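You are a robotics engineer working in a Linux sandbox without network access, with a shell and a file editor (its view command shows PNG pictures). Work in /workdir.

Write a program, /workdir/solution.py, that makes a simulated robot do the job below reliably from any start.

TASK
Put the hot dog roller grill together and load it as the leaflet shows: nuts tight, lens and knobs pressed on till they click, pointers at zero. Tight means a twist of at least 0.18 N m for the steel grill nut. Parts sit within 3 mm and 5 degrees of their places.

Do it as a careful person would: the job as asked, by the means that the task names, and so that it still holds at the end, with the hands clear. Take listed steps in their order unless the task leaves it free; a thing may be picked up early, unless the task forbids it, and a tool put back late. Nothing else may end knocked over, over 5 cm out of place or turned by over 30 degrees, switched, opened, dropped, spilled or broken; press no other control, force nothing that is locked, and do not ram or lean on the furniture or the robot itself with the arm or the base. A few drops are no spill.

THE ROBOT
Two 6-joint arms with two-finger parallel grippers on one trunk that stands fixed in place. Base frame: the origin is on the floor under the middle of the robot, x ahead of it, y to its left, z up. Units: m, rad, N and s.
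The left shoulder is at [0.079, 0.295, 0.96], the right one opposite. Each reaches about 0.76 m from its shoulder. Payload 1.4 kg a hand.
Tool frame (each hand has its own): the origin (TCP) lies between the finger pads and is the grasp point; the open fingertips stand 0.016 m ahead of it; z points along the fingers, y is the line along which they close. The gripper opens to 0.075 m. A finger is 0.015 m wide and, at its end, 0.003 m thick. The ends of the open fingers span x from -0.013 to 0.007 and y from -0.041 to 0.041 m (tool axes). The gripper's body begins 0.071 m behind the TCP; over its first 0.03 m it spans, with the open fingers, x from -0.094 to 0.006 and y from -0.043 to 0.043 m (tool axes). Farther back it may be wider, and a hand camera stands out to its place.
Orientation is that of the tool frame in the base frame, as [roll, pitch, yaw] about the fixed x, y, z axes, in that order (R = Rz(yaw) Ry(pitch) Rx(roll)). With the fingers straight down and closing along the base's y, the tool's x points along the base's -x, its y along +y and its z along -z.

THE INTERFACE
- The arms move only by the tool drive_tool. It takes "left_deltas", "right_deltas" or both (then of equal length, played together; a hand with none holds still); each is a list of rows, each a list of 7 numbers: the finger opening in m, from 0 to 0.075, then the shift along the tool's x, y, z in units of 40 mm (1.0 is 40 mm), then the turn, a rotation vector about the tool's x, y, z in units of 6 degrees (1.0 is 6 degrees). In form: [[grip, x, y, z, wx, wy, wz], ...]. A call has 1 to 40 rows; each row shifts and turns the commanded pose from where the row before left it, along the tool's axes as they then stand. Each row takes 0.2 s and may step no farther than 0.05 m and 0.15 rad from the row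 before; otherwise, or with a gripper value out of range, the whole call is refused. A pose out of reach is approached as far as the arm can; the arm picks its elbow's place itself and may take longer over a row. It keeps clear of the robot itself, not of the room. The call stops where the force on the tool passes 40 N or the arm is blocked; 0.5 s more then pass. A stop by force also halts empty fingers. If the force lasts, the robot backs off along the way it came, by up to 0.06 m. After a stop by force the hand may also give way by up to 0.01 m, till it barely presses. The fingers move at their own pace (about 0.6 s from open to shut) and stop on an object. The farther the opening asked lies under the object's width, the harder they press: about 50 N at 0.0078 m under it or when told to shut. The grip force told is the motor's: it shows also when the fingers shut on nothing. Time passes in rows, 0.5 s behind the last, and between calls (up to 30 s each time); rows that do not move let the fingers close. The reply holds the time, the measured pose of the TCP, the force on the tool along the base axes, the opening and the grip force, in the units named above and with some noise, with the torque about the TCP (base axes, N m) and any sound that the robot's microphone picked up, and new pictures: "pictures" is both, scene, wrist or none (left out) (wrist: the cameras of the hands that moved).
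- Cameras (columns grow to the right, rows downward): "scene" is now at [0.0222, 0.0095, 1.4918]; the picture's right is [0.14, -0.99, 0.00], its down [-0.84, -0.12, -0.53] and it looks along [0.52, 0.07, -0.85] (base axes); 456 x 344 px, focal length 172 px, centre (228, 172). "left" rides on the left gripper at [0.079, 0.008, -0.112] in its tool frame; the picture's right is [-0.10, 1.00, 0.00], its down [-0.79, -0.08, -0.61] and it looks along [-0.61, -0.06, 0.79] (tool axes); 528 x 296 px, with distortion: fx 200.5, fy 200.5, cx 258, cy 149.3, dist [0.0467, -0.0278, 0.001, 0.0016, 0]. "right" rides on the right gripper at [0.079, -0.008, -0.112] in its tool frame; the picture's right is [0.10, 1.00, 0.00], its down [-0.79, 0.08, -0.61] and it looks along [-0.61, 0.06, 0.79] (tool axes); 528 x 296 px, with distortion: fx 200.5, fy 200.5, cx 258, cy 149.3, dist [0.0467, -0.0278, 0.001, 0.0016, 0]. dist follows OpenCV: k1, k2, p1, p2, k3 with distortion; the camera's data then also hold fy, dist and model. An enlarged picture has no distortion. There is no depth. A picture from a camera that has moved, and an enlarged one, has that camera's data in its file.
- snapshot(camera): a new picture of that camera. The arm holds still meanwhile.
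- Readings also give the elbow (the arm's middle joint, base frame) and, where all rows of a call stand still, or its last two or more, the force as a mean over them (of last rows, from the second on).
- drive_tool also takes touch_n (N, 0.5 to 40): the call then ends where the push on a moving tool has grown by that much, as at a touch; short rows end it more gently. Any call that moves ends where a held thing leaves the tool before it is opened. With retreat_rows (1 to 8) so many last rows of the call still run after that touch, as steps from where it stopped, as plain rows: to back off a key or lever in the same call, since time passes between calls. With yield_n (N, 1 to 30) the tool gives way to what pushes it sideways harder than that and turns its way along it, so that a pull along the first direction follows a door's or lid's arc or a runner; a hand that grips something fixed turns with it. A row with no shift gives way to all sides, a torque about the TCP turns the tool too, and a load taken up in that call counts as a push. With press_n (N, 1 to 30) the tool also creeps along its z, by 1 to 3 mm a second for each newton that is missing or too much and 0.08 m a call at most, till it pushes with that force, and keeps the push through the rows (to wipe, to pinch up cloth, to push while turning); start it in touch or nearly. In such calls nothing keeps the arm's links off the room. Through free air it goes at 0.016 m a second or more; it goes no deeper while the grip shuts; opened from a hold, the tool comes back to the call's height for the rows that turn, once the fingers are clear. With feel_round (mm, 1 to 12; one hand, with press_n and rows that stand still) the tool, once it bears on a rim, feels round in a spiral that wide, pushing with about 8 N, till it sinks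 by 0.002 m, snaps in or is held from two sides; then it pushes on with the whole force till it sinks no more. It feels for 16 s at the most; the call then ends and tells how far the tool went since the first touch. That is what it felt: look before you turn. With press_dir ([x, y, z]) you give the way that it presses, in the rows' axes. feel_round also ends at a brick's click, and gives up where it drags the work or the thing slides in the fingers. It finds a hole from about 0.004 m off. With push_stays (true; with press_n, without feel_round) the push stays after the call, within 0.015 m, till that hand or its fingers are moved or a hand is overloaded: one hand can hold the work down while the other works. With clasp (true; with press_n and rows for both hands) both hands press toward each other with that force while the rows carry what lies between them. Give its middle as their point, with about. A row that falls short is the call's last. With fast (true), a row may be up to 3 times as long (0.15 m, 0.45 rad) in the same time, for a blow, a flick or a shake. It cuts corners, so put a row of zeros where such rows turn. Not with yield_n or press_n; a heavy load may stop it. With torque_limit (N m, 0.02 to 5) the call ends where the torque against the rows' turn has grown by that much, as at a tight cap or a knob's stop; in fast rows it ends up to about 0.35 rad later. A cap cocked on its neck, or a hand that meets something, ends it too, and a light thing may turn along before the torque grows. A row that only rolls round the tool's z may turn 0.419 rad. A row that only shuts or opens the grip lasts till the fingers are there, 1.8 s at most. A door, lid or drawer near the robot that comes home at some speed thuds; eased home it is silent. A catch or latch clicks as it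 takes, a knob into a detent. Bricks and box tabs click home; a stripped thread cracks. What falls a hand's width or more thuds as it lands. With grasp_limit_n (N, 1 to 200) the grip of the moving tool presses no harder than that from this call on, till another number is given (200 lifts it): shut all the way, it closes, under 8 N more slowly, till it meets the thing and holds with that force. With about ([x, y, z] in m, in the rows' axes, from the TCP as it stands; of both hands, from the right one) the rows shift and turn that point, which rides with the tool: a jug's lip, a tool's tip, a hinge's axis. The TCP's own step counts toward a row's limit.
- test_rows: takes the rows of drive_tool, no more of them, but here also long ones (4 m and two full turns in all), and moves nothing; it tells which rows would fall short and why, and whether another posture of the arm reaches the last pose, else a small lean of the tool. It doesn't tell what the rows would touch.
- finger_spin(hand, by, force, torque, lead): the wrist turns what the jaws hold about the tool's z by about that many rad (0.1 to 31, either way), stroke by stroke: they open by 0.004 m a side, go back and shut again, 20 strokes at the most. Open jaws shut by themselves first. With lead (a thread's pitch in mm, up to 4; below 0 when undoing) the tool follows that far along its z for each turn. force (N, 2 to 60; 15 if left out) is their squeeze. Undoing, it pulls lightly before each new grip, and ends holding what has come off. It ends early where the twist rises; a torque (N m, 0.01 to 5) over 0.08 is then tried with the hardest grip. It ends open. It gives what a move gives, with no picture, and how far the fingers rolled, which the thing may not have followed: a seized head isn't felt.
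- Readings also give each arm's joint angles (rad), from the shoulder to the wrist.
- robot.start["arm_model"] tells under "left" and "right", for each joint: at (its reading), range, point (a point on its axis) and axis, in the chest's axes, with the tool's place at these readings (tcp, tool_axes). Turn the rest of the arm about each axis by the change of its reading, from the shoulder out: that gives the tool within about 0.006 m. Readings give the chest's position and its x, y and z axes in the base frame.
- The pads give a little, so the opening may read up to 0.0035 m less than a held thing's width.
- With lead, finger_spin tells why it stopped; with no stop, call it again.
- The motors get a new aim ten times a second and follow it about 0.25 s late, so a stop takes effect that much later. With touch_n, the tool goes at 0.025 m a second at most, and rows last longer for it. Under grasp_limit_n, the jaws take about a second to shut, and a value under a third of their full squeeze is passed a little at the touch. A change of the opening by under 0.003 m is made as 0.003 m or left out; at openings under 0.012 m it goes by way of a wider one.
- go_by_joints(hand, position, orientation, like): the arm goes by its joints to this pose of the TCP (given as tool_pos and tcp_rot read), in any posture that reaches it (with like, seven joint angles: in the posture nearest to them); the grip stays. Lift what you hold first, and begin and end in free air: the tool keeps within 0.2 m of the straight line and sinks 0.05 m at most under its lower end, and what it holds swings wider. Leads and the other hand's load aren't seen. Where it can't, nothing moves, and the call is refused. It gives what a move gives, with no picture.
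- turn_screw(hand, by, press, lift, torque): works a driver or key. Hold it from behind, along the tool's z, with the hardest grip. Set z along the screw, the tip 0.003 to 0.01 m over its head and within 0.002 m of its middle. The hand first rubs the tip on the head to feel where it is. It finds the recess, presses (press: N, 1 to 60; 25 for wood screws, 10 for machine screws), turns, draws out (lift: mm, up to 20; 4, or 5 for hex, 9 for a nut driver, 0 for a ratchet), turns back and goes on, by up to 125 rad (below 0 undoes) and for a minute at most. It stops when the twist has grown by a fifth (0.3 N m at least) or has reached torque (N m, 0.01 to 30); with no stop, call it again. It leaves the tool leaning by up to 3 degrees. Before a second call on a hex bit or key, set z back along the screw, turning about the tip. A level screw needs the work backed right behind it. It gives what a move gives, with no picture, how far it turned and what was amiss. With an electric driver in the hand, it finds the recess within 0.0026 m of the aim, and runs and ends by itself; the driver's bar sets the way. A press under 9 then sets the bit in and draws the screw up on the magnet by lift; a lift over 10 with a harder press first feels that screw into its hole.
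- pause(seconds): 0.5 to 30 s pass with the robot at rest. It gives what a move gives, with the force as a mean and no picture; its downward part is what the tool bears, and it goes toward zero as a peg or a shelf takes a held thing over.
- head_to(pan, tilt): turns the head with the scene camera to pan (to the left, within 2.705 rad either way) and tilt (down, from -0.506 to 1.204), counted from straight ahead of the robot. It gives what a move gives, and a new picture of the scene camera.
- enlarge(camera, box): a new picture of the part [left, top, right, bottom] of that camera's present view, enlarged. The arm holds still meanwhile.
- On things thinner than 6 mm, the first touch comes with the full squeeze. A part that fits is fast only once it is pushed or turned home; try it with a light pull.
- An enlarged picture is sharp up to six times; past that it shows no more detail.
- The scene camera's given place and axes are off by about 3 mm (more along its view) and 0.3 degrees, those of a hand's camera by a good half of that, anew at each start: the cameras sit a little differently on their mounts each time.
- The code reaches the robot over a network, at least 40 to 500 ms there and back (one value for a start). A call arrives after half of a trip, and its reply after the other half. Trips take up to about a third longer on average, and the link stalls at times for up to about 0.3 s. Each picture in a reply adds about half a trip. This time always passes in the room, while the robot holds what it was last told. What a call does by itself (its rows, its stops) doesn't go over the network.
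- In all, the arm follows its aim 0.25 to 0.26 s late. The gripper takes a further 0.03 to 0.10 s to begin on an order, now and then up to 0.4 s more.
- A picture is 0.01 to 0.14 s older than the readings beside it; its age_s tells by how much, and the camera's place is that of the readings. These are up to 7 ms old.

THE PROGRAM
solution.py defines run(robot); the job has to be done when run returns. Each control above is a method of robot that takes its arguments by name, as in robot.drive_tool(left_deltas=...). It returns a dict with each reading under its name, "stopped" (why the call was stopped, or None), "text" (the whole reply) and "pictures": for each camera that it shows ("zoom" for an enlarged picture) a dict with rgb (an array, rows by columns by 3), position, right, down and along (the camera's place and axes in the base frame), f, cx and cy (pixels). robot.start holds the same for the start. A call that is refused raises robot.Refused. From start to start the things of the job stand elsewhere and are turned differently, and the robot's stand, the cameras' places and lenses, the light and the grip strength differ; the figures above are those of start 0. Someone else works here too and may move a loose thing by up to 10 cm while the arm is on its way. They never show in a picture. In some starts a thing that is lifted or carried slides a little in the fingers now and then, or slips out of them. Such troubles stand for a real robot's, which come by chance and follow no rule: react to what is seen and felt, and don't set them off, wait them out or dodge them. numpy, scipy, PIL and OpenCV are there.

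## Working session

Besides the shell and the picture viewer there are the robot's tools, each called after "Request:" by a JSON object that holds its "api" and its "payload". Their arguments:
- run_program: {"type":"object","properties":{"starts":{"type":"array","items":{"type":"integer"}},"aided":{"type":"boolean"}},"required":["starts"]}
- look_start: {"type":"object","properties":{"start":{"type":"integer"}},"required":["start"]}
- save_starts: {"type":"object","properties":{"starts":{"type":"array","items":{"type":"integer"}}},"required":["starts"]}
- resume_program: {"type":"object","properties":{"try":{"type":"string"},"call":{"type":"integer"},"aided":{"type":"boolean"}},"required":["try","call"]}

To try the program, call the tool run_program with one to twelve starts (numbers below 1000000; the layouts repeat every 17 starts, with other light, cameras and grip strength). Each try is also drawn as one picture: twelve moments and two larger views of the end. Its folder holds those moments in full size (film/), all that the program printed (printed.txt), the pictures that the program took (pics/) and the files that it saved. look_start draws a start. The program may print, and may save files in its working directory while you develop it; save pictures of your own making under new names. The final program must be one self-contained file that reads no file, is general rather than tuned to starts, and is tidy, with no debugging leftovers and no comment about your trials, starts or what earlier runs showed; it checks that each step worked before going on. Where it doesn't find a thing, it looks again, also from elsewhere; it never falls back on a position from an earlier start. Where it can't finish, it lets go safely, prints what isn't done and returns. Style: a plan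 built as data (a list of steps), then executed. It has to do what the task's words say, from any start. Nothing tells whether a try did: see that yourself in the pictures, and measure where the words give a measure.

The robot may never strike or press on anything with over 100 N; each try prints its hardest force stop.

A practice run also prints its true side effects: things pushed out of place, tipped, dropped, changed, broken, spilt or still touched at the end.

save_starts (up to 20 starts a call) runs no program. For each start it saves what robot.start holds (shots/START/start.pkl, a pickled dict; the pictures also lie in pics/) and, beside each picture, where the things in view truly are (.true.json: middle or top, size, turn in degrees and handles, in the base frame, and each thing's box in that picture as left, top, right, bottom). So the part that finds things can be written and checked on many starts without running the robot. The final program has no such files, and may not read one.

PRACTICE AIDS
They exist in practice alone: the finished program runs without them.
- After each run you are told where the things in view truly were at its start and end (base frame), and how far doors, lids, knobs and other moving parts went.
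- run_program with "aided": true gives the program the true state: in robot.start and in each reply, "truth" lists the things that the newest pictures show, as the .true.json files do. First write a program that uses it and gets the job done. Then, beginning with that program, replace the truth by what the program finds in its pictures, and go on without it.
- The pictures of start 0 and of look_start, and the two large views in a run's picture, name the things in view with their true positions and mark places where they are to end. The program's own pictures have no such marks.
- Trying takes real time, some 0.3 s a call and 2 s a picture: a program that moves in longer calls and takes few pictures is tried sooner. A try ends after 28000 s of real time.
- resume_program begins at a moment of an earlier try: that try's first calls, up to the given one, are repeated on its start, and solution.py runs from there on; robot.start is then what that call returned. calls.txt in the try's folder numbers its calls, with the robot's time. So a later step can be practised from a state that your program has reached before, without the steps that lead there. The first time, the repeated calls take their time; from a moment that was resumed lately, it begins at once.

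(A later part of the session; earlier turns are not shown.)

```bash
cd /workdir; cat src/g_arm.py src/f_kinds.py
```

```text
# ---------------------------------------------------------------- an arm, and what is known of its true pose

class Trouble(Exception):
    """A step went wrong in a way that another try may mend."""


class Replan(Trouble):
    """A thing lies too far from where it was thought to be for the planned move."""


class Arm:
    """Moves one arm. A Kalman filter keeps the errors of its readings, of its camera's seat and of its grasp."""

    JOINTS, PLAY, BASE, MOUNT, GRIP = (slice(i, i + 6) for i in range(0, 30, 6))
    PLAY_SPREAD = np.array([0.1, 0.12, 0.15, 0.2, 0.2, 0.2]) * DEG
    BACKLASH = 0.12 * DEG
    LEAST_BEND = 0.25  # with a straighter elbow the arm doesn't hold its pose
    MOST_LEAD = np.repeat((0.015, 2 * DEG), 3)

    def __init__(self, robot, side):
        self.robot, self.side = robot, side
        self.x, self.P = np.zeros(30), np.zeros((30, 30))
        self.P[self.JOINTS, self.JOINTS] = np.diag(np.array([0.8, 1.2, 1.5, 2.5, 2.5, 2.5]) * DEG) ** 2
        self.P[self.PLAY, self.PLAY] = np.diag(self.PLAY_SPREAD) ** 2
        self.P[self.BASE, self.BASE] = spread((12, 5, 5), 0.6)
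        self.P[self.MOUNT, self.MOUNT] = spread(2.2, 0.25)
        self.reading = self.aim = self.read(robot.start)
        self.q, self.lash, self.lead = inverse(side, self.reading)[0], 0.0, np.zeros(6)
        self.sounds, self.adrift = "", False
        self.note(robot.start)
        self.wide = View(robot.start["pictures"][side])
        self.mount = inv(self.reading) @ self.wide.camera
        self.opening, self.held, self.grip, self.calibrated = 0.075, None, np.eye(4), False

    # -- what it knows

    def read(self, reply):
        return pose(Rotation.from_euler("xyz", reply[self.side + "_tcp_rot"]).as_matrix(),
                    reply[self.side + "_tool_pos"])

    def note(self, reply):
        """Take in the readings of a reply."""
        self.reply, self.reading = reply, self.read(reply)
        self.width, self.squeeze = (reply[self.side + key] for key in ("_gripper_width", "_gripper_force"))
        self.joints = list(reply[self.side + "_joint angles"])
        self.sounds += str(reply.get("heard", ""))
        self.force, self.moment = (np.array(reply[self.side + key]) for key in ("_contact_force", "_moment"))
        q = inverse(self.side, self.reading)[0]
        self.lash = np.clip(self.lash - (q[0] - self.q[0]), -self.BACKLASH, self.BACKLASH)
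        kept = np.exp(-0.015 - norm(q - self.q) / (60 * DEG))
        scale = np.ones(30)
        scale[self.PLAY] = kept
        self.q, self.x, self.P = q, self.x * scale, self.P * np.outer(scale, scale)
        self.P[self.PLAY, self.PLAY] += np.diag(self.PLAY_SPREAD) ** 2 * (1 - kept ** 2)

    def base(self, x):
        return nudged(at(*shoulder(self.side)), x[..., self.BASE]) @ at(*-shoulder(self.side))

    def tool(self, x=None):
        x = self.x if x is None else x
        q = self.q + x[..., self.JOINTS] + x[..., self.PLAY] + self.lash * np.eye(6)[0]
        return self.base(x) @ forward(self.side, q)

    def camera(self, x=None):
        x = self.x if x is None else x
        return self.tool(x) @ nudged(self.mount, x[..., self.MOUNT])

    def in_hand(self, x=None):
        return nudged(self.grip, (self.x if x is None else x)[..., self.GRIP])

    def load(self, x=None):
        return self.tool(x) @ self.in_hand(x)

    def shape(self):
        return Shape().add(arm_shape(self.side, self.q + self.x[self.JOINTS], self.width), self.base(self.x))

    def set_grip(self, grip, covariance):
        self.grip, self.x[self.GRIP], self.P[self.GRIP], self.P[:, self.GRIP] = grip, 0, 0, 0
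        self.P[self.GRIP, self.GRIP] = covariance

    def solve(self, T):
        """The readings of the joints at which the tool truly lies at T, and the room left in the arm's range."""
        q, true_room = inverse(self.side, inv(self.base(self.x)) @ T)
        q = q - self.x[self.JOINTS] - self.x[self.PLAY]
        stretch = (UPPER_ARM + FOREARM) * (1 - np.cos((q[..., 2] - ELBOW_ZERO).clip(0) / 2))
        room = np.minimum(stretch, 0.1 * np.minimum(q - JOINT_MIN, JOINT_MAX - q).min(axis=-1))
        return q, np.minimum(room, true_room)

    # -- what it sees

    def view(self, points, most=4.0):
        self.wide.camera = self.camera()
        reply = self.robot.enlarge(camera=self.side, box=zoom_box(self.wide, points, most))
        return View(reply["pictures"]["zoom"], self.camera())

    def twist_about(self, point):
        """The torque on the tool about the upright through a point."""
        return (self.moment + np.cross(self.tool()[:3, 3] - point, self.force))[2]

    def observe(self, shape, place, views, slack, screens=(), least=0.4, riding=True, **search):
        """Fit a shape whose pose is place(state) to views, and learn from where it lies. Returns the fit or None."""
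        start, camera = self.x.copy(), self.camera()

        def seen(x):
            x = x + np.r_[np.zeros((1, 30)), 1e-6 * np.eye(30)]
            T = np.broadcast_to(camera @ inv(self.camera(x)) @ place(x) if riding else place(x), (31, 4, 4))
            H = offset(T[0], T[1:]).T / 1e-6
            return T[0], H, H @ self.P @ H.T + slack

        prior, H, S = seen(start)
        fit = locate(shape, prior, S, views, screens, **search)
        if fit.share < least or fit.count < 8:
            return None
        for _ in range(3):
            T, H, S = seen(self.x)
            gain = self.P @ H.T @ np.linalg.inv(S)
            self.x = start + gain @ (offset(T, fit.T) + H @ (self.x - start))
        self.P = self.P - gain @ (S - np.linalg.inv(np.linalg.inv(fit.covariance) + 1e-3 * np.linalg.inv(S))) @ gain.T
        if riding:
            fit.T = self.camera() @ inv(camera) @ fit.T
            for view in views:
                view.camera = self.camera()
        return fit

    # -- how it moves

    def drive(self, aims, **options):
        """Send the aim through the given poses. Raises Trouble where the robot stops or the load is gone."""
        poses = [self.aim]
        for aim in aims:
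            way = offset(poses[-1], aim)
            count = int(max(norm(way[:3]) / 0.045, norm(way[3:]) / 0.145)) + 1
            poses += list(nudged(poses[-1], np.outer(np.arange(1, count + 1) / count, way)))
        for i in range(0, len(poses) - 1, 40):
            part = np.array(poses[i:i + 41])
            steps = offset(np.eye(4), inv(part[:-1]) @ part[1:]) / np.repeat((0.04, 6 * DEG), 3)
            rows = np.c_[np.full(len(steps), self.opening), steps].tolist()
            self.note(self.robot.drive_tool(**{self.side + "_deltas": rows}, **options))
            self.aim = part[-1]
            if self.reply["stopped"]:
                self.aim, self.lead, self.adrift = self.reading, np.zeros(6), True
                raise Trouble(self.reply["stopped"])
            if self.held and not self.grips(self.held.kind):
                raise Trouble(f"the {self.held.kind.name} is loose in the fingers")

    def heard_snap(self):
        return "snap" in self.sounds or "click" in self.sounds

    def grips(self, kind):
        return max(0.8, kind.width - 5) < self.width / MM < kind.width + 4 and self.squeeze > 1

    def swing(self, path, pace=0.025):
        """Go through the given joint angles, starting and ending gently."""
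        path = np.array([inverse(self.side, self.aim)[0], *[q + self.give(q) for q in path]])
        fine = np.concatenate([np.linspace(a, b, 30) for a, b in zip(path, path[1:])])
        poses = forward(self.side, fine)
        steps = offset(poses[:-1], poses[1:])
        run = np.r_[0, np.cumsum(np.maximum(norm(steps[:, :3]) / pace, norm(steps[:, 3:]) / (4 * pace)) + 1e-9)]
        speeds = np.arange(int(run[-1]) + 5) + 1.0
        speeds = np.minimum(3, np.minimum(speeds, speeds[::-1]))
        marks = np.cumsum(speeds) / speeds.sum() * run[-1]
        self.lead = np.zeros(6)
        self.drive(forward(self.side, np.array([np.interp(marks, run, joint) for joint in fine.T]).T))
        miss = offset(self.reading, self.aim)
        if self.adrift or norm(miss[:3]) > 0.012 or norm(miss[3:]) > 2 * DEG:
            self.realign()

    def realign(self):
        """Tell the robot the aim outright: drive sends only steps, and the robot's sum of them may have come to differ."""
        angles = Rotation.from_matrix(self.aim[:3, :3]).as_euler("xyz")
        with suppress(self.robot.Refused):
            self.note(self.robot.go_by_joints(hand=self.side, position=self.aim[:3, 3].tolist(),
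                                              orientation=angles.tolist(), like=self.joints))
            self.adrift = False

    def aim_for(self, T, push=(0, 0, 0)):
        """The aim that brings the tool to T, bears its load and presses with push, as the joints are soft."""
        q = self.solve(T)[0]
        ahead = q[0] - self.q[0] - self.lash
        q[0] += self.BACKLASH * np.sign(ahead) if abs(ahead) > 0.03 * DEG else -self.lash
        give = self.give(q, np.r_[push, 0, 0, 0])
        q = inverse(self.side, nudged(forward(self.side, q), self.lead), self.LEAST_BEND)[0] + give
        return forward(self.side, np.clip(q, JOINT_MIN, JOINT_MAX))

    def give(self, q, wrench=np.zeros(6)):
        """How far the joints give way to the load and to a force and torque that the tool exerts."""
        if self.held:
            lift = self.held.kind.weight * EZ
            wrench = wrench + np.r_[lift, np.cross(forward(self.side, q)[:3, :3] @ self.in_hand()[:3, 3], lift)]
        return jacobian(self.side, q).T @ wrench / JOINT_STIFFNESS

    def move(self, T, pace=0.012, push=(0, 0, 0)):
        """Take the tool straight to T. Returns the nudge by which it misses T."""
        way = offset(self.aim, self.aim_for(T, push))
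        count = int(max(norm(way[:3]) / pace, norm(way[3:]) / (5 * pace))) + 1
        self.drive(nudged(self.aim, np.outer(np.arange(1, count + 1) / count, way)))
        return offset(self.tool(), T)

    def follow(self, opening, poses, push=(0, 0, 0), **options):
        """Set the fingers, then take the tool through the poses. Returns the nudge by which it misses the last."""
        self.opening = opening
        self.drive([self.aim, *[self.aim_for(T, push) for T in poses]], **options)
        return offset(self.tool(), poses[-1])

    def above(self, T, height):
        """The pose of the tool that high over T, drawn in toward the shoulder where the arm is too short for it."""
        T = shifted(T, height * unit(EZ - T[2, 1] * T[:3, 1]))
        inward = unit((shoulder(self.side) - T[:3, 3]) * (1, 1, 0))
        return shifted(T, np.clip(0.004 - self.solve(T)[1], 0, 0.3 * height) * inward)

    def settle(self, T, sideways=1.0, upward=1.5, turned=0.6, tries=6):
        """Take the tool to T and correct it until it rests there within so many mm and degrees."""
        for _ in range(tries):
            miss = self.move(T)
            if norm(miss[:2]) < sideways * MM and abs(miss[2]) < upward * MM and norm(miss[3:]) < turned * DEG:
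                return True
            self.correct(miss)
        return False

    def correct(self, miss, gain=0.7):
        """Let the aim lead by more, where the tool falls short of its goal."""
        self.lead = (self.lead + gain * miss.clip(-0.012, 0.012)).clip(-self.MOST_LEAD, self.MOST_LEAD)

    def relax(self):
        """Stop pushing: aim at where the tool is."""
        self.lead = np.zeros(6)
        way = offset(self.aim, forward(self.side, self.q + self.give(self.q)))
        self.drive(nudged(self.aim, np.outer((0.3, 0.6, 0.85, 1), way)))

    def jaws(self, opening, **options):
        self.opening = float(np.clip(opening, 0, 0.075))
        self.drive(self.aim[None], **options)


# ---------------------------------------------------------------- the kinds of parts, and finding them

TABLE_Z = 0.74
GRILL, LEAFLET = grill_shape(), leaflet_shape()

# Ranges of brightness, green to red and blue to red, each as a multiple of the table's.
BLACK = (0.05, 0.62), (1.02, 1.5), (1.22, 2.6)
STEEL = (0.55, 2.0), (0.9, 1.5), (1.15, 2.3)
MEAT = (0.85, 2.0), (0.45, 0.82), (0.15, 0.8)
AMBER = (0.95, 2.0), (0.68, 1.1), (0.0, 0.7)


def pinches(xs, y, z, depth, tilts, yaws=(0,)):
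    """Grasps at points along a part's x, with the fingers depth below z (mm, degrees)."""
    x, yaw, tilt = grid(xs, yaws, tilts)
    return pinch((x, y, z), yaw, tilt, depth)


def rolls(angles):
    return (turn(EZ, [[0], [np.pi]]) @ turn(EX, np.asarray(angles) * DEG)).reshape(-1, 4, 4)


def twists(yaws, leans):
    yaw, lean = grid(yaws, leans)
    return turn(EZ, yaw * DEG) @ turn(EX, lean * DEG)


def catches(length, width, outward, top=()):
    """Points (x, y, z) where a fingertip can catch a rectangle, and the way (x, y) that it then moves them, if fixed."""
    sides = [(x * length, j * width, 6, 0, j) for x in np.arange(-0.8, 0.9, 0.2) for j in SIGNS]
    ends = [(j * length, y * width, 6, j, 0) for y in ((-0.6, 0, 0.6) if width > 30 else [0]) for j in SIGNS]
    tops = [(x * length, 0, z, 0, 0) for x in (-0.72, 0.72) for z in top]
    return np.array(sides + ends + tops) * (MM, MM, MM, outward, outward)


@dataclass(eq=False)
class Kind:
    """A kind of part. Sizes are in mm, angles in degrees, forces in N."""
    name: str
    count: int
    shape: Shape
    colour: tuple
    face: tuple  # half the length and width of the face that shows from above, and its height
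    period: float  # the turn about the upright after which it looks the same; 0 if it is round
    holds: np.ndarray  # poses of the tool on it
    twins: np.ndarray  # turns that leave it the same
    width: float  # between the fingers
    play: float  # room between each finger and the part as they come
    entry: float  # how high over its place it first meets the grill; 0 if it is let go over its place
    weight: float
    proud: float = 0  # how high over its place it rests until it is fastened
    squeeze: float = 200
    plain: float = 0.52  # the least share of its edges that a picture of it shows
    unguided: bool = False  # nothing on the grill sets its place along its length
    stand: Shape = None  # what it is laid out on
    rest: float = 0  # height of its origin over the table, as it is laid out
    twists: np.ndarray = field(default_factory=lambda: np.eye(4)[None])  # turns that closing fingers may give it
    catches: np.ndarray = ()

    def lying(self):
        """The height (m) of its origin as it rests on the bare table."""
        return -np.concatenate(self.shape.corners)[:, 2].min()


TILTS = np.r_[-30:10:10, 10:46:5]
ALL_ROUND = turn(EZ, np.arange(0, 360, 10) * DEG)
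PAN = Kind("drip pan", 1, pan_shape(), BLACK, face=(86, 65, 16), period=180,
           holds=np.r_[pinches(np.arange(-75, 76, 15), -64.25, 16, 9.5, TILTS, (0, 180)),
                       turn(EZ, 90 * DEG) @ pinches(np.arange(-54, 55, 18), -85.25, 16, 9.5, TILTS, (0, 180))],
           twins=rolls([0]), width=2, play=10, entry=40, weight=1.4, plain=0.46, unguided=True,
           twists=twists((0, -12, 12), (0, 8, 16)), catches=catches(84, 63, 1))
ROLLER = Kind("roller", 5, roller_shape(), STEEL, face=(88, 11, 0), period=180,
              holds=pinches((-32, -24), 0, 0, 7, TILTS), twins=rolls(np.arange(-48, 49, 6)), width=22, play=7,
              entry=17, weight=1.3, plain=0.36, stand=rack_shape(), rest=20)
COVER = Kind("axle cover", 2, cover_shape(), BLACK, face=(76, 20, 8), period=180,
             holds=pinches(np.arange(-68, 65, 8), 0, 12, 8.5, TILTS), twins=rolls([0]), width=40, play=16, entry=26,
             weight=0.8, twists=twists(np.arange(-30, 31, 6), [0]), catches=catches(76, 20, -1, [COVER_HEIGHT]))
NUT = Kind("nut", 2, nut_shape(), STEEL, face=(14, 14, 15), period=0, holds=pinches([0], 0, 12, 6, TILTS),
           twins=ALL_ROUND, width=29.5, play=7, entry=14, weight=0.4, proud=6, plain=0.42)
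LENS = Kind("lens", 1, lens_shape(), AMBER, face=(10, 10, 9), period=0, holds=pinches([0], 0, 6, 2.5, TILTS),
            twins=ALL_ROUND, width=21, play=7, entry=9, weight=0.05, proud=1)
KNOB = Kind("knob", 2, knob_shape(), BLACK, face=(15, 15, 12), period=0,
            holds=pinches([0], 0, 12, 7, TILTS, np.arange(0, 360, 10)), twins=np.eye(4)[None], width=29.5, play=7,
            entry=12, weight=0.15, proud=1.5, plain=0.45)
GUARD = Kind("splash guard", 1, guard_shape(), STEEL, face=(90, 4, 71), period=180,
             holds=pinches(np.arange(-70, 71, 10), 0, 76, 13, TILTS), twins=rolls([0]), width=6, play=12, entry=30,
             weight=1.0, plain=0.36, stand=holder_shape(), rest=4)
WIENER = Kind("wiener", 4, wiener_shape(), MEAT, face=(73, 10, 0), period=180,
              holds=pinches((-40, -20, -10), 0, 0, 4, TILTS), twins=rolls(np.arange(-42, 43, 6)), width=20, play=6,
              entry=0, weight=0.45, squeeze=4, unguided=True, stand=tray_shape(), rest=16)
KINDS = PAN, WIENER, COVER, ROLLER, NUT, KNOB, LENS, GUARD


def nearest_twin(kind, T, near):
    """Among the poses at which a thing looks as it does at T, the nearest to another pose."""
    return T @ kind.twins[norm(offset(T @ kind.twins, near)[:, 3:]).argmin()]


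def colour_mask(view, colour):
    rgb = cv2.blur(view.rgb, (3, 3)).astype(np.float32) + 1
    traits = np.dstack([rgb[..., 0], rgb[..., 1] / rgb[..., 0], rgb[..., 2] / rgb[..., 0]])
    wood = (rgb[..., 0] > 90) & (np.abs(traits[..., 1:] - (0.76, 0.48)) < 0.11).all(axis=2)
    low, high = np.array(colour).T * np.median(traits[wood], axis=0)
    return cv2.GaussianBlur(((traits > low) & (traits < high)).all(axis=2).astype(np.float32), (0, 0), 2)


def propose(kind, view, spots, screens):
    """For each spot that it may rest on, the pose at which the kind's colour and edges fit best, and how well."""
    mask = colour_mask(view, kind.colour)
    length, width, height = kind.face
    tops = spots[::2] + (kind.rest + height) * MM * EZ
    for pixel in view.project(tops[view.hidden(tops, screens)]).astype(int).tolist():
        cv2.circle(mask, pixel, 4, 0.4, -1)
    face = np.c_[tuple(grid(np.linspace(-0.8, 0.8, 5) * (length - 3), np.array([-0.5, 0.5]) * width, [height]))] * MM

    def tint(poses, probes):
        u, v = np.clip(np.rint(view.project(apply(poses, probes))), 0, view.size - 1).astype(int).T
        return mask[v, u].mean(axis=0)

    poses = shifted(pose(p=spots), kind.rest * MM * EZ)
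    poses = poses[tint(poses, face * (10 / length, 1, 1)) > 0.35]
    blocks = np.unique(poses[:, :2, 3] // 0.15, axis=0, return_inverse=True)[1].ravel()
    turns = turn(EZ, np.arange(0, kind.period or 1, 3) * DEG)
    scores = np.zeros((len(turns), len(poses)))
    for score, T in zip(scores, turns):
        tints = tint(poses @ T, face)
        for block in np.unique(blocks[tints > 0.55]):
            chosen = (blocks == block) & (tints > 0.55)
            edges = rate_poses(kind.shape, poses[chosen] @ T, [view], reach=3, spacing=length / 6)
            score[chosen] = edges * np.sqrt(tints[chosen])
    return poses @ turns[scores.argmax(axis=0)], scores.max(axis=0)


def covered(kind, T, spots):
    """Which spots on the table lie under a thing of this kind at T, or close to it."""
    return (np.abs(apply(inv(T), spots)[:, :2]) < np.add(kind.face[:2], 14) * MM).all(axis=1)


def pointing(kind, view, T):
    """The turn about its own axis that takes a knob at T to where its pointer shows. Other things need none."""
    if kind is not KNOB:
        return np.eye(4)
    angles = np.arange(360) * DEG
    bar = np.c_[tuple(grid(np.arange(5, 11.6, 0.5), (-0.8, 0, 0.8), [22.1]))] * MM
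    bright = view.sample(view.image[..., 0], view.project(apply(T @ turn(EZ, angles), bar))).mean(axis=1)
    if bright.max() < np.median(bright) + 45:
        return np.eye(4)
    weights = (2 * bright - bright.max() - np.median(bright)).clip(0) * (np.cos(angles - angles[bright.argmax()]) > 0.9)
    return turn(EZ, np.angle(weights @ np.exp(1j * angles)))


def search(kind, view, spots, screens, count, stands=()):
    """The poses of up to count things of the kind at some of the spots. Those in a row or a known stand are likelier."""
    poses, scores = propose(kind, view, spots, screens)
    found = []
    for _ in range(count + 7 if kind.stand else count + 4):
        if np.any(scores > 0.2):
            T, score = poses[scores.argmax()], scores.max()
            scores[covered(kind, T, poses[:, :3, 3])] = 0
            fit = locate(kind.shape, T, resting(kind, T, 4, 2), [view], screens, samples=600)
            found.append((fit.share * score ** 0.5 * (fit.count > 8), fit.T @ pointing(kind, view, fit.T)))
    if kind.stand:
        row = stands or [T for rating, T in found if rating > 0.3]
        mates = [sum(in_row(T, other) for other in row) for _, T in found]
        found = [(rating + (0.08 if n > max(mates) / 2 else -0.04), T) for (rating, T), n in zip(found, mates)]
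    return [T for rating, T in sorted(found, key=lambda f: -f[0])[:count] if rating > (0.28 if kind.period else 0.38)]


def in_row(T, other):
    """Whether two long things lie side by side, as in one stand."""
    between = inv(T) @ other
    return abs(between[0, 3]) < 0.018 and abs(between[1, 3]) < 0.215 and abs(between[1, 0]) < 0.09


def resting(kind, T, shift_mm, turn_deg):
    """Covariance of the pose of a thing that lies on the table or in its stand."""
    turns = 2.5 if kind is GUARD else 0.3, 0.3, turn_deg if kind.period else 0.01
    return spread((shift_mm, shift_mm, 0.4), turns, T)
```

```bash
cd /workdir; cat src/d_vision.py src/a_geom.py
```

```text
# ---------------------------------------------------------------- fitting shapes to pictures

def camera_pose(picture):
    axes = np.array([picture["right"], picture["down"], picture["along"]], float).T
    return pose(Rotation.from_matrix(axes).as_matrix(), picture["position"])


class View:
    """One picture without distortion, and the pose of its camera in the frame of the work.

    Screens are (shape, pose, margin) of whatever may hide things.
    """

    def __init__(self, picture, camera=None):
        self.camera = camera_pose(picture) if camera is None else camera
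        self.f = picture["f"]
        self.centre = np.array([picture["cx"], picture["cy"]]) - 0.5
        self.rgb = np.ascontiguousarray(picture["rgb"][..., :3])
        if picture.get("dist") is not None:
            K = np.array([[self.f, 0, self.centre[0]], [0, self.f, self.centre[1]], [0, 0, 1]])
            size = self.rgb.shape[1::-1]
            maps = cv2.initUndistortRectifyMap(K, np.array(picture["dist"], float), None, K, size, cv2.CV_32FC1)
            self.rgb = cv2.remap(self.rgb, *maps, cv2.INTER_LINEAR, borderMode=cv2.BORDER_REPLICATE)
        self.size = np.array(self.rgb.shape[1::-1])
        mix = np.array([[0.33, 0.5, 0.17], [0.6, -0.6, 0], [0.35, 0.35, -0.7]], np.float32)
        tone = 255 * (self.rgb.astype(np.float32) / 255) ** 0.8
        self.image = cv2.GaussianBlur(tone @ mix.T, (0, 0), 0.8)
        self.maps, self.screens = {}, []

    def project(self, points):
        c = apply(inv(self.camera), points)
        return c[..., :2] / np.maximum(c[..., 2:], 1e-3) * self.f + self.centre

    def rays(self, pixels):
        d = (np.asarray(pixels, float) - self.centre) / self.f
        return np.concatenate([d, np.ones_like(d[..., :1])], axis=-1) @ self.camera[:3, :3].T

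    def at_height(self, pixels, z):
        d = self.rays(pixels)
        return self.camera[:3, 3] + d * ((z - self.camera[2, 3]) / d[..., 2:])

    def holds(self, pixels, margin=3):
        return np.all((pixels >= margin) & (pixels <= self.size - 1 - margin), axis=-1)

    def hidden(self, points, screens=()):
        """Which points lie behind the given screens or the view's own."""
        hidden = np.zeros(len(points), bool)
        for shape, T, margin in [*screens, *self.screens]:
            hidden[~hidden] = shape.hides(apply(inv(T), self.camera[:3, 3]), apply(inv(T), points[~hidden]), margin)
        return hidden

    def sample(self, image, pixels):
        flat = pixels.reshape(len(pixels), -1, 2).astype(np.float32)
        out = cv2.remap(image, flat[..., 0], flat[..., 1], cv2.INTER_LINEAR, borderMode=cv2.BORDER_REPLICATE)
        return out.reshape(pixels.shape[:-1] + image.shape[2:])

    def edge_maps(self, reach):
        """For each of 12 directions, how clear an edge across it lies near each pixel (0 to 1)."""
        if None not in self.maps:
            gx, gy = (cv2.Sobel(self.image, cv2.CV_32F, i, 1 - i) / 8 for i in (1, 0))
            xx, xy, yy = (cv2.GaussianBlur((a * b).sum(axis=2), (0, 0), 1.0)
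                          for a, b in ((gx, gx), (gx, gy), (gy, gy)))
            strength = np.sqrt(np.hypot(xx - yy, 2 * xy))
            angle = 0.5 * np.arctan2(2 * xy, xx - yy)
            crest = strength / (cv2.dilate(strength, np.ones((5, 5), np.uint8)) + 0.3)
            clear = crest ** 2 * strength ** 2 / (strength ** 2 + 6.0)
            self.maps[None] = [clear * np.cos(angle - k * np.pi / 12) ** 16 for k in range(12)]
        if reach not in self.maps:
            disc = cv2.getStructuringElement(cv2.MORPH_ELLIPSE, (2 * reach + 1,) * 2)
            self.maps[reach] = np.array([cv2.GaussianBlur(cv2.dilate(m, disc), (0, 0), 0.5 + 0.6 * reach)
                                         for m in self.maps[None]])
        return self.maps[reach]

    def normals(self, points, steps):
        pixels = self.project(points)
        along = self.project(points + steps) - pixels
        return pixels, unit(along[..., ::-1] * (1, -1)), norm(along)

    def visible(self, shape, T, screens=(), spacing=5.0):
        """Evenly spaced edge points of the shape at T that this picture shows, in the shape's frame."""
        eye = apply(inv(T), self.camera[:3, 3])
        points, steps = shape.edges(eye)
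        pixels, _, length = self.normals(apply(T, points), steps @ T[:3, :3].T)
        ahead = apply(inv(self.camera) @ T, points)[:, 2] > 0.02
        run = np.cumsum(length * (self.holds(pixels) & ahead)) // spacing
        keep = np.flatnonzero(np.diff(run, prepend=0) > 0)
        keep = keep[~shape.hides(eye, points[keep], -0.15 * MM)]
        keep = keep[~self.hidden(apply(T, points[keep]), screens)]
        return points[keep], steps[keep]

    def nearest_edges(self, pixels, normals, reach):
        """Along each normal: how far off the likeliest edge lies, and how clear it is (0 to 1)."""
        n = int(np.ceil(reach)) + 2
        s = np.arange(-n, n + 1.0)
        tangents = normals[:, ::-1] * (1, -1)
        patch = self.sample(self.image, pixels[:, None, None] + s[:, None, None] * normals[:, None, None]
                            + np.array([-1.5, 0, 1.5])[:, None] * tangents[:, None, None])
        profile = patch.mean(axis=2)
        slope = norm(profile[:, 2:] - profile[:, :-2]) / 2
        askew = norm(patch[:, 2:-2, 2] - patch[:, 2:-2, 0]) / 3
        before, here, after = slope[:, :-2], slope[:, 1:-1], slope[:, 2:]
        clear = here ** 2 / (here ** 2 + 6.0) * (here >= before) * (here > after) * (askew < 0.6 * here)
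        place = s[2:-2] + 0.5 * (after - before) / np.maximum(2 * here - before - after, 1e-6) * (clear > 0)
        best = np.argmax(clear * here ** 0.3 * np.exp(-2 * (place / reach) ** 2), axis=1)
        rows = np.arange(len(pixels))
        return place[rows, best], clear[rows, best] * self.holds(pixels)


class Fit:
    """A pose found in pictures, its covariance, and the share of its edges that the pictures bear out."""

    def __init__(self, T, covariance, share, count):
        self.T, self.covariance, self.share, self.count = T, covariance, share, count


def rate_poses(shape, poses, views, screens=(), reach=2, spacing=8.0, like=None):
    """How well the edges of the shape meet the pictures' edges at each of many like poses."""
    total, count = np.zeros(len(poses)), 0
    for view in views:
        points, steps = view.visible(shape, poses[len(poses) // 2] if like is None else like, screens, spacing)
        if not len(points):
            continue
        maps = view.edge_maps(reach)
        for i in range(0, len(poses), 2000):
            turns = poses[i:i + 2000, :3, :3].transpose(0, 2, 1)
            pixels, normals, _ = view.normals(points @ turns + poses[i:i + 2000, None, :3, 3], steps @ turns)
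            k = np.rint(np.arctan2(normals[..., 1], normals[..., 0]) * 12 / np.pi).astype(int) % 12
            u, v = np.clip(np.rint(pixels), 0, view.size - 1).astype(int).transpose(2, 0, 1)
            total[i:i + 2000] += np.where(view.holds(pixels), maps[k, v, u], 0.2).sum(axis=1)
        count += len(points)
    return total / max(count, 1)


def refine(shape, T, views, prior, covariance, screens=(), reaches=(8, 6, 4, 3, 2.5, 2, 2), spacing=5.0):
    """Pull the shape's edges onto the pictures' edges, from T on, held near the prior pose."""
    weight_of_prior = np.linalg.inv(covariance)
    for i, reach in enumerate(reaches):
        if i % 3 == 0:
            seen = [view.visible(shape, T, screens, spacing) for view in views]
        rows, errors, clears = [np.zeros((0, 6))], [np.zeros(0)], [np.zeros(0)]
        for view, (points, steps) in zip(views, seen):
            if len(points):
                world = apply(T, points)
                pixels, normals, _ = view.normals(world, steps @ T[:3, :3].T)
                error, clear = view.nearest_edges(pixels, normals, reach)
                rows.append(pixel_rates(view, world, pixels, normals, T[:3, 3]))
                errors.append(error)
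                clears.append(clear)
        J, error, clear = np.concatenate(rows), np.concatenate(errors), np.concatenate(clears)
        away, d = offset(prior, T), np.zeros(6)
        for _ in range(4):
            left = error - J @ d
            w = clear / (1 + (left / (0.35 * reach)) ** 2) ** 2 / (0.6 * reach) ** 2
            information = J.T @ (J * w[:, None]) + weight_of_prior
            d = np.linalg.solve(information, J.T @ (w * error) - weight_of_prior @ away)
        T = nudged(T, d)
    share = np.mean(clear * np.exp(-(left / 1.2) ** 2)) if len(error) else 0.0
    return Fit(T, np.linalg.inv(information), share, len(error))


def pixel_rates(view, points, pixels, normals, centre):
    """How each pixel moves along its normal as the points are nudged about centre."""
    R = view.camera[:3, :3]
    depth = (points - view.camera[:3, 3]) @ R[:, 2]
    pull = np.c_[normals * view.f, -((pixels - view.centre) * normals).sum(axis=1)] / depth[:, None] @ R.T
    return np.c_[pull, np.cross(points - centre, pull)]


def locate(shape, prior, covariance, views, screens=(), enough=0.72, samples=2000):
    """Search the poses that the covariance allows around the prior, and refine the best of them."""
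    first = refine(shape, prior, views, prior, covariance, screens)
    if first.share >= enough or not first.count:
        return first
    random = np.random.default_rng(0)
    values, vectors = np.linalg.eigh(covariance)
    root = vectors * np.sqrt(np.maximum(values, 0))
    kept = np.zeros((1, 6))
    for scale, reach in ((1.0, 6), (0.4, 3), (0.15, 2)):
        z = np.r_[kept, kept[random.integers(len(kept), size=samples)] + scale * random.normal(size=(samples, 6))]
        poses = nudged(prior, z @ root.T)
        score = rate_poses(shape, poses, views, screens, reach, 14.0, prior) - 0.003 * (z ** 2).sum(axis=1)
        best = np.argsort(-score)[:20]
        kept = z[best]
    fits = [refine(shape, T, views, prior, covariance, screens) for T in poses[best[:3]]]
    whiten = np.linalg.inv(root)
    return max([first, *fits], key=lambda fit: fit.share - 0.003 * norm(whiten @ offset(prior, fit.T)) ** 2)


def zoom_box(wide, points, most):
    """The part of a wide view, of its own proportions, that shows the points; at most so many times enlarged."""
    points = points[apply(inv(wide.camera), points)[:, 2] > 0.02]
    pixels = np.clip(wide.project(points), 0, wide.size) if len(points) else np.array([(0, 0), wide.size])
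    low, high = pixels.min(axis=0), pixels.max(axis=0)
    size = wide.size * np.clip(((high - low) / wide.size).max(), 1 / most, 0.9)
    corner = np.clip((low + high - size) / 2, 0, wide.size - size)
    return [int(c) for c in (*corner, *(corner + size))]


def padded(points, margin):
    return (np.reshape(points, (-1, 1, 3)) + margin * np.r_[np.eye(3), -np.eye(3)]).reshape(-1, 3)


def stitch(views, frame, x, y):
    """One picture, from straight above at 1 mm a pixel, of the ranges x and y of a frame, out of views with one eye."""
    eye = apply(inv(frame), views[0].camera[:3, 3])
    rows, columns = np.arange(x[1], x[0], -MM), np.arange(y[1], y[0], -MM)
    points = apply(frame, np.c_[tuple(grid(rows, columns, [0]))]).reshape(len(rows), -1, 3)
    total, weight = np.zeros(points.shape, np.float32), np.full(points.shape[:2] + (1,), 1e-6, np.float32)
    for view in views:
        pixels = view.project(points)
        inside = np.minimum(pixels, view.size - 1 - pixels).min(axis=2, keepdims=True).clip(0, 60) ** 2
        total += inside * view.sample(view.rgb, pixels)
        weight += inside
    picture = dict(rgb=(total / weight).astype(np.uint8), f=eye[2] / MM,
                   cx=(y[1] - eye[1]) / MM + 0.5, cy=(x[1] - eye[0]) / MM + 0.5)
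    return View(picture, frame @ pose(np.array([-EY, -EX, -EZ]).T, eye))


"""Assemble the hot dog roller grill and load it.

The head camera finds the grill and its parts by fitting edge models to enlarged pictures. The hand
cameras correct the arms' own readings against the same models, and guide each grasp and each fit.
The job is the list of steps that make_plan returns; run works through it.
"""
import itertools
from contextlib import contextmanager, suppress
from dataclasses import dataclass, field

import cv2
import numpy as np
from scipy.spatial import ConvexHull
from scipy.spatial.transform import Rotation

MM = 0.001
DEG = np.pi / 180
EX, EY, EZ = np.eye(3)
SIGNS = (1, -1)


# ---------------------------------------------------------------- poses (4 x 4 matrices, or stacks of them)

def skew(v):
    return np.array([[0, -v[2], v[1]], [v[2], 0, -v[0]], [-v[1], v[0], 0]], float)


def pose(R=np.eye(3), p=(0, 0, 0)):
    R, p = np.asarray(R, float), np.asarray(p, float)
    T = np.zeros(np.broadcast_shapes(R.shape[:-2], p.shape[:-1]) + (4, 4))
    T[..., :3, :3], T[..., :3, 3], T[..., 3, 3] = R, p, 1
    return T


def turn(axis, angle):
    K, a = skew(axis), np.asarray(angle, float)[..., None, None]
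    return pose(np.eye(3) + np.sin(a) * K + (1 - np.cos(a)) * (K @ K))


def at(x=0.0, y=0.0, z=0.0):
    return pose(p=np.stack(np.broadcast_arrays(x, y, z), axis=-1))


def inv(T):
    R = np.swapaxes(T[..., :3, :3], -1, -2)
    return pose(R, -(R @ T[..., :3, 3:])[..., 0])


def apply(T, points):
    origin = T[:3, 3] if T.ndim == 2 else T[..., None, :3, 3]
    return np.asarray(points, float) @ np.swapaxes(T[..., :3, :3], -1, -2) + origin


def shifted(T, d):
    return pose(T[..., :3, :3], T[..., :3, 3] + d)


def nudged(T, d):
    """T shifted by d[:3] and turned by d[3:] about its own origin, along the outer axes."""
    d = np.array(d, float)
    return pose(Rotation.from_rotvec(d[..., 3:]).as_matrix() @ T[..., :3, :3], T[..., :3, 3] + d[..., :3])


def offset(A, B):
    """The nudge that takes pose A to pose B."""
    R = B[..., :3, :3] @ np.swapaxes(A[..., :3, :3], -1, -2)
    return np.concatenate([B[..., :3, 3] - A[..., :3, 3], Rotation.from_matrix(R).as_rotvec()], axis=-1)


def norm(v):
    return np.linalg.norm(v, axis=-1)


def unit(v):
    return np.asarray(v, float) / np.maximum(norm(v), 1e-12)[..., None]


def across(axis):
    """Two unit vectors at right angles to an axis and to each other."""
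    u = unit(np.cross(axis, EX if abs(axis[0]) < 0.9 * norm(axis) else EY))
    return u, np.cross(unit(axis), u)


def heading(T):
    return np.arctan2(T[..., 1, 0], T[..., 0, 0])


def level(T, z):
    """The upright pose at height z with the place and heading of T."""
    return at(T[..., 0, 3], T[..., 1, 3], z) @ turn(EZ, heading(T))


def wrapped(angle, period=2 * np.pi):
    return (angle + period / 2) % period - period / 2


def spread(shift_mm, turn_deg, axes=np.eye(4)):
    """Covariance of a pose from its standard deviations, which hold along the given axes."""
    A = np.kron(np.eye(2), axes[:3, :3]) * np.r_[np.ones(3) * shift_mm * MM, np.ones(3) * turn_deg * DEG]
    return A @ A.T


def grid(*ranges):
    """All combinations of the ranges' values, as one flat array per range."""
    return [a.ravel() for a in np.meshgrid(*[np.asarray(r, float) for r in ranges], indexing="ij")]
```

```bash
cd /workdir; cat exp/rec.py exp/common.py exp/e13.py; cat chk.py
```

```text
import pickle, time, os
np.set_printoptions(precision=2,suppress=True,linewidth=200)
U=np.array([1e3]*3+[57.3]*3)
LOG=[]
def log(*a):
    with open('trace.txt','a') as f: print(*a,file=f)
def F(v,d=1): return '['+' '.join(f'{x:.{d}f}' for x in np.ravel(v))+']'
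class Rec:
    def __init__(s,robot):
        s.r=robot; s.start=robot.start; s.Refused=robot.Refused; s.f=open('log.pkl','wb'); s.n=0; s.dump('start',{},robot.start); s.t=0; s.job=None; s.base=0; LOG.append(s)
    def dump(s,name,k,r):
        d={a:b for a,b in r.items() if a!='pictures'}
        d['pictures']={c:{a:b for a,b in p.items() if a!='rgb'} for c,p in r.get('pictures',{}).items()}
        pickle.dump((s.n,name,k,d),s.f); s.f.flush()
    def __getattr__(s,name):
        if name.startswith('__'): raise AttributeError(name)
        def call(**k):
            r=getattr(s.r,name)(**k); s.n+=1; s.dump(name,k,r); s.t=r.get('t',s.t)
            if r.get('stopped'): log(f'#{s.n} STOPPED',r['stopped'])
            if r.get('heard'): log(f'#{s.n} HEARD',r['heard'])
            return r
        return call
def N(): return f'#{LOG[0].n}'
def overlay(view,shape,T,screens,name):
    im=cv2.resize(view.rgb[:,:,::-1],None,fx=1.5,fy=1.5,interpolation=cv2.INTER_CUBIC)
    P=view.visible(shape,T,screens,5)[0]
    for u,v in (view.project(apply(T,P))+0.5)*1.5-0.5: cv2.circle(im,(int(round(u*4)),int(round(v*4))),3,(0,255,0),-1,cv2.LINE_AA,2)
    cv2.putText(im,name,(3,14),0,.5,(255,255,0),1); cv2.imwrite(f'o_{name.split()[0]}.jpg',im,[cv2.IMWRITE_JPEG_QUALITY,88])
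def shape_name(shape): return 'grill' if shape is GRILL else next((k.name.split()[-1] for k in KINDS if k.shape is shape),'fingers')
_locate=locate
LAST={}
def locate(shape,prior,cov,views,screens=(),**k):
    fit=_locate(shape,prior,cov,views,screens,**k); LAST.update(shape=shape,cov=cov,fit=fit,prior=prior,T=fit.T.copy(),views=[(v,v.camera.copy()) for v in views]); return fit
_observe=Arm.observe
def observe(self,shape,place,views,slack,screens=(),*a,**k):
    tool=self.tool(); t0=time.process_time(); r=_observe(self,shape,place,views,slack,screens,*a,**k); fit=LAST['fit']
    name=f'{LOG[0].n:04d}_{shape_name(shape)}'
    for i,(v,cam) in enumerate(LAST['views']):
        keep=v.camera; v.camera=cam; overlay(v,shape,LAST['T'],screens,name+'b'*i+f' {fit.share:.2f}'); v.camera=keep
    log(N(),'SEE',self.side[0],shape_name(shape),'ok' if r else 'FAIL',f'share {fit.share:.2f} n {fit.count} off',F(offset(LAST['prior'],LAST['T'])*U),'sd',F(np.sqrt(np.diag(fit.covariance))*U,2),'tool',F(offset(tool,self.tool())*U),f'{time.process_time()-t0:.1f}s')
    return r
Arm.observe=observe
_move=Arm.move
def move(self,T,*a,**k):
    way=offset(self.tool(),T); r=_move(self,T,*a,**k)
    log(N(),'  mv',self.side[0],'way',F((way*U)[:3],0),'miss',F(offset(self.tool(),T)*U),'lead',F((self.lead*U)[:3],0),'F',F(self.force),'M',F(self.moment,2),f'w {self.width*1e3:.1f}'+(' push '+F(k['push']) if 'push' in k else ''))
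    return r
Arm.move=move
_swing=Arm.swing
def swing(self,path,*a,**k):
    _swing(self,path,*a,**k); log(N(),' swing',self.side[0],'q',F(self.q/DEG,0),'miss',F(offset(self.reading,self.aim)*U),f't {LOG[0].t:.0f}')
Arm.swing=swing
_jaws=Arm.jaws
def jaws(self,o,**k):
    tool=self.tool(); _jaws(self,o,**k); log(N(),' jaws',self.side[0],f'{o*1e3:.1f} -> {self.width*1e3:.1f} f {self.reply[self.side+"_gripper_force"]:.0f} moved',F(offset(tool,self.tool())*U),'F',F(self.force))
Arm.jaws=jaws
def H(job,x,y,z,yaw=0): return job.scene.grill@at(x*MM,y*MM,z*MM)@turn(EZ,yaw*DEG)
def show(job,T): L=inv(job.scene.grill)@T; return F(L[:3,3]*1e3)+f' yaw {heading(L)/DEG:.1f}'
def say(*a): print(*a); log(N(),'==',*a)
def dump_state(job,name):
    pickle.dump(dict(grill=job.scene.grill,leaflet=job.scene.leaflet,fixtures=[(next((k.name for k in KINDS if k.stand is s),None),T) for s,T in job.scene.fixtures[2:]],things=[(t.kind.name,t.T,t.doubt,t.placed,t.astray) for t in job.scene.things],fix=job.head.fix,
        arms=[dict({k:getattr(a,k) for k in ('x','P','aim','q','lash','lead','opening','grip','calibrated','mount','reading')},held=job.scene.things.index(a.held) if a.held else None) for a in job.arms]),open(name,'wb'))

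def checkpoint(job,name): dump_state(job,f'state_{LOG[0].n+getattr(LOG[0],"base",0)}_{name}.pkl')
def restore(robot,path):
    st=pickle.load(open(path,'rb')); now=robot.start; s0=int(path.split('_start')[1].split('/')[0]); robot.base=int(path.split('state_')[1].split('_')[0])
    first=pickle.load(open(os.path.dirname(path)+'/first.pkl','rb')); robot.start=first; job=Job(robot); robot.start=now
    K={k.name:k for k in KINDS}; sc=job.scene=Scene(st['grill'],st['leaflet']); sc.fixtures+=[(K[n].stand,T) for n,T in st['fixtures']]; sc.things=[Thing(K[n],*r) for n,*r in st['things']]
    job.head.fix=st['fix']; job.head.wide.camera=job.head.wide.camera@st['fix']
    for a,d in zip(job.arms,st['arms']):
        held=d.pop('held'); a.__dict__.update(d); a.held=None if held is None else sc.things[held]
        x,P=a.x.copy(),a.P.copy(); a.note(now); a.x,a.P=x,P
    pickle.dump(first,open('first.pkl','wb')); return job
def begin(robot):
    pickle.dump(robot.start,open('first.pkl','wb')); return Job(robot)
def which(robot):
    import glob
    for f in glob.glob('/workdir/shots/*/start.pkl'):
        s=pickle.load(open(f,'rb'))
        if norm(np.subtract(s['left_tool_pos'],robot.start['left_tool_pos']))+norm(s['pictures']['scene']['position']-np.array(robot.start['pictures']['scene']['position']))<0.0015: return int(f.split('/')[-2])
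def snap(job,arm,name,pts):
    v=arm.view(pts); cv2.imwrite(f'z_{LOG[0].n:04d}_{name}.jpg',v.rgb[:,:,::-1]); return v
def hsnap(job,name,pts):
    v=job.head.view(pts); cv2.imwrite(f'z_{LOG[0].n:04d}_{name}.jpg',v.rgb[:,:,::-1]); return v
def traced(cls,name,before=None,after=None):
    f=getattr(cls,name)
    def g(self,*a,**k):
        if before: log(N(),'>>',name,before(self,*a,**k))
        r=f(self,*a,**k)
        if after: log(N(),'<<',name,after(self,r,*a,**k))
        return r
    setattr(cls,name,g)
def tilt(T): return np.arccos(-T[2,2])/DEG
traced(Job,'pick',lambda j,g,*a:f'{g.thing.kind.name} {g.arm.side} cost {g.cost:.1f} hold {F(g.hold[:3,3]*1e3,0)} tilt {tilt(g.hold):.0f} lean {lean(g.tool):.0f} '+show(j,g.thing.T))
traced(Job,'pull',lambda j,p:f'{p.thing.kind.name} {p.arm.side} cost {p.cost:.1f} tilt {tilt(p.start):.0f} push {p.push} '+show(j,p.thing.T)+' way '+F(p.way*1e3,0)+' to '+show(j,p.end),lambda j,r,p:show(j,p.thing.T))
traced(Job,'relay',lambda j,r:f'{r.first.thing.kind.name} {r.first.arm.side}->{r.second.arm.side} cost {r.cost:.1f} to '+show(j,r.tool@inv(r.first.hold)))
traced(Job,'find_again',lambda j,t:f'{t.kind.name} '+show(j,t.T))
traced(Job,'lower',None,lambda j,r,arm,*a:f'{r} '+show(j,arm.load()))
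traced(Job,'recover',lambda j,**k:k)
_measure=Job.measure
def measure(self,thing,home,views,sc):
    try: return _measure(self,thing,home,views,sc)
    finally:
        fit=LAST['fit']; prior,cov=LAST['prior'],LAST['cov']
        if views[-1] is not None:
            for i,v in enumerate(views): overlay(v,thing.kind.shape,fit.T,sc,f'{LOG[0].n:04d}_check{i} {fit.share:.2f}')
            log(N(),'<< check',thing.kind.name,f'share {fit.share:.2f} n {fit.count} off',F(offset(prior,fit.T)*U),'sd',F(np.sqrt(np.diag(fit.covariance))*U,2),show(self,fit.T))
            for v in views: v.maps={}
            pickle.dump((thing.kind.name,prior,cov,[({k:x for k,x in v.__dict__.items() if k not in('image','screens')},[(sh.__dict__,T,m) for sh,T,m in v.screens]) for v in views],self.scene.grill,[(t.kind.name,t.T) for t in self.scene.things if t is not thing],[(sh.__dict__,T,m) for sh,T,m in sc[:1]],None),open(f'chk_{LOG[0].n:04d}.pkl','wb'))
Job.measure=measure
traced(Job,'centre',lambda j,t,h:t.kind.name)
traced(Job,'take_hold',lambda j,g:f'{g.thing.kind.name} {g.arm.side}')
_over=Job.overview
def overview(self):
    try: return _over(self)
    finally: fit=LAST['fit']; log(N(),'OVER',f'share {fit.share:.2f} n {fit.count} off',F(offset(LAST['prior'],fit.T)*U))
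Job.overview=overview
_follow=Arm.follow
def follow(self,o,poses,*a,**k):
    r=_follow(self,o,poses,*a,**k); log(N(),'  fo',self.side[0],len(poses),'miss',F(r*U),'F',F(self.force),'M',F(self.moment,2),f'w {self.width*1e3:.1f} f {self.squeeze:.0f} t {LOG[0].t:.0f}'); return r
Arm.follow=follow
_tw=Arm.twist_about
def tw(self,p): r=_tw(self,p); log(N(),f'  twist {r:.2f} yaw {heading(self.tool())/DEG:.1f}'); return r
Arm.twist_about=tw
traced(Job,'lay_aside',lambda j,*a,**k:'')
traced(Job,'wring',lambda j,*a:'',lambda j,r,*a:r)
traced(Job,'press',lambda j,*a:'')
traced(Job,'sight',None,lambda j,r,k,*a:f'{k.name} '+(show(j,r.T) if r else 'none'))
_print=print
def print(*a,**k):
    if k: return _print(*a,**k)
    _print(N(),*a); log(N(),'!!',*a)
def go(job,steps):
    fails=0
    try:
        for step in steps:
            checkpoint(job,step.name.replace(' ','_')); log(N(),'== STEP',step.name,f't {LOG[0].t:.0f} cpu {time.process_time():.0f}')
            try: job.carry_out(step)
            except Trouble as e:
                print('GAVE UP',step.name,e); fails+=1
                if fails>1 or any(a.held for a in job.arms): break
                for t in job.scene.things:
                    if t.astray: t.astray,t.placed=False,True
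    finally:
        job.withdraw(); checkpoint(job,'end'); hsnap(job,'end',padded(H(job,0,0,60)[:3,3],0.16)); print(f'END t {LOG[0].t:.0f} cpu {time.process_time():.0f}')
_pointing=pointing
def pointing(kind,view,T):
    r=_pointing(kind,view,T)
    if kind is KNOB:
        log(N(),f'  pointing {heading(r)/DEG:.1f}')
        c=view.project(apply(T,(0,0,.022))); s=norm(view.project(apply(T,(0.016,0,.022)))-c)+norm(view.project(apply(T,(0,0.016,.022)))-c)
        im=view.rgb[:,:,::-1].copy()
        for u,v in view.project(apply(T@r,[(x,0,.022) for x in (0,.013,.015)])): cv2.circle(im,(int(round(u)),int(round(v))),1,(0,255,0),-1)
        im=im[max(int(c[1]-s),0):max(int(c[1]+s),1),max(int(c[0]-s),0):max(int(c[0]+s),1)]
        if im.size: cv2.imwrite(f'p_{LOG[0].n:04d}.jpg',im)
    return r
_realign=Arm.realign
def realign(self):
    a=offset(self.reading,self.aim)*U; was=self.adrift; t=LOG[0].t; _realign(self); log(N(),' REALIGN',self.side[0],was,self.adrift,F(a),'->',F(offset(self.reading,self.aim)*U),f'{LOG[0].t-t:.1f}s')
Arm.realign=realign
def run(robot):
    robot=Rec(robot); job=begin(robot); job.survey(); sc=job.scene
    say([sum(t.kind is k for t in sc.things) for k in KINDS]); go(job,make_plan())
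"""helpers to look at saved check views"""
import sys,types,pickle,glob,numpy as np,cv2
S=types.ModuleType('sol'); sys.modules['sol']=S; exec(compile(open('/workdir/lib.py').read(),'lib.py','exec'),S.__dict__)
globals().update({k:v for k,v in S.__dict__.items() if not k.startswith('__')})
np.set_printoptions(precision=2,suppress=True,linewidth=200); U=np.array([1e3]*3+[57.3]*3); K={k.name:k for k in KINDS}
def mkshape(sd): s=Shape(); s.__dict__.update(sd); return s
def load(path):
    name,prior,cov,vs,grill,things,tool,width=pickle.load(open(path,'rb')); views=[]
    for d,scr in vs:
        v=View(dict(rgb=d['rgb'],f=d['f'],cx=d['centre'][0]+.5,cy=d['centre'][1]+.5),d['camera'])
        for sd,T,m in scr: s=Shape(); s.__dict__.update(sd); v.screens.append((s,T,m))
        views.append(v)
    first=[(hand_shape(width),tool,2*MM)] if width is not None else [] if len(vs)==1 else [(mkshape(tool[0][0]),*tool[0][1:])]
    screens=first+[(GRILL,grill,.5*MM)]+[(K[n].shape,T,.5*MM) for n,T in things]
    return types.SimpleNamespace(kind=K[name],prior=prior,cov=cov,views=views,grill=grill,screens=screens,tool=tool,width=width,things=things)
def draw(v,items,box=None,s=2.,gamma=.6,spacing=6):
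    im=(255*(v.rgb[:,:,::-1]/255.)**gamma).astype(np.uint8); im=cv2.resize(im,None,fx=s,fy=s,interpolation=cv2.INTER_CUBIC)
    for (shape,T,scr),col in zip(items,[(0,255,0),(255,255,0),(255,0,255)]):
        P=v.visible(shape,T,scr,spacing)[0]
        for u,w in (v.project(apply(T,P))+0.5)*s-0.5: cv2.circle(im,(int(round(u*4)),int(round(w*4))),3,col,-1,cv2.LINE_AA,2)
    if box is not None: im=im[int(max(box[1],0)*s):int(box[3]*s),int(max(box[0],0)*s):int(box[2]*s)]
    return im
def around(v,p,r): c=v.project(np.array(p)); return [c[0]-r,c[1]-r,c[0]+r,c[1]+r]
def sheet(ims,cols,path='/workdir/v/a.png'):
    h=max(i.shape[0] for i in ims); w=max(i.shape[1] for i in ims); rows=-(-len(ims)//cols); o=np.zeros((rows*h,cols*w,3),np.uint8)
    for n,i in enumerate(ims): o[n//cols*h:n//cols*h+i.shape[0],n%cols*w:n%cols*w+i.shape[1]]=i
    cv2.imwrite(path,o); print(o.shape)
import json,functools
@functools.lru_cache(None)
def logs(d):
    f=open(d+'/log.pkl','rb'); L=[]
    try:
        while True: L.append(pickle.load(f))
    except EOFError: return L
@functools.lru_cache(None)
def picmap(d):
    out={}; files=sorted(glob.glob(d+'/pics/*_zoom.png'),key=lambda f:int(f.split('/')[-1].split('_')[0])); i=0
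    for n,name,k,r in logs(d):
        if 'zoom' in r['pictures']: out[n]=(files[i],k['camera'],r['pictures']['zoom']); i+=1
    assert i==len(files); return out
def state(d,n):
    fs=sorted(glob.glob(d+'/state_*.pkl'),key=lambda f:int(f.split('state_')[1].split('_')[0])); f=next((f for f in fs if int(f.split('state_')[1].split('_')[0])>=n),fs[-1]); return pickle.load(open(f,'rb'))
def pic(d,n):
    """view of call n with a rough camera, the arm (or None), the state"""
    f,cam,p=picmap(d)[n]; p=dict(p,rgb=cv2.imread(f)[:,:,::-1]); st=state(d,n)
    if cam=='scene': return View(p,camera_pose(p)@st['fix']),None,st
    a=Arm(types.SimpleNamespace(start=pickle.load(open(d+'/first.pkl','rb'))),cam); s=st['arms'][list(SIDES).index(cam)]
    a.note(next(r for m,_,_,r in logs(d)[n::-1] if cam+'_tool_pos' in r)); a.x=s['x'].copy(); a.x[a.PLAY]=0
    return View(p,a.camera()),a,st
def anchor(v,st,screens,cov=spread(4,.8)):
    f=locate(GRILL,st['grill'],cov,[v],screens,enough=.9); v.camera=st['grill']@inv(f.T)@v.camera; return f.share
def rel(G,T): L=inv(G)@T; return np.r_[L[:3,3]*1e3,Rotation.from_matrix(L[:3,:3]).as_euler('xyz',degrees=True)]
```

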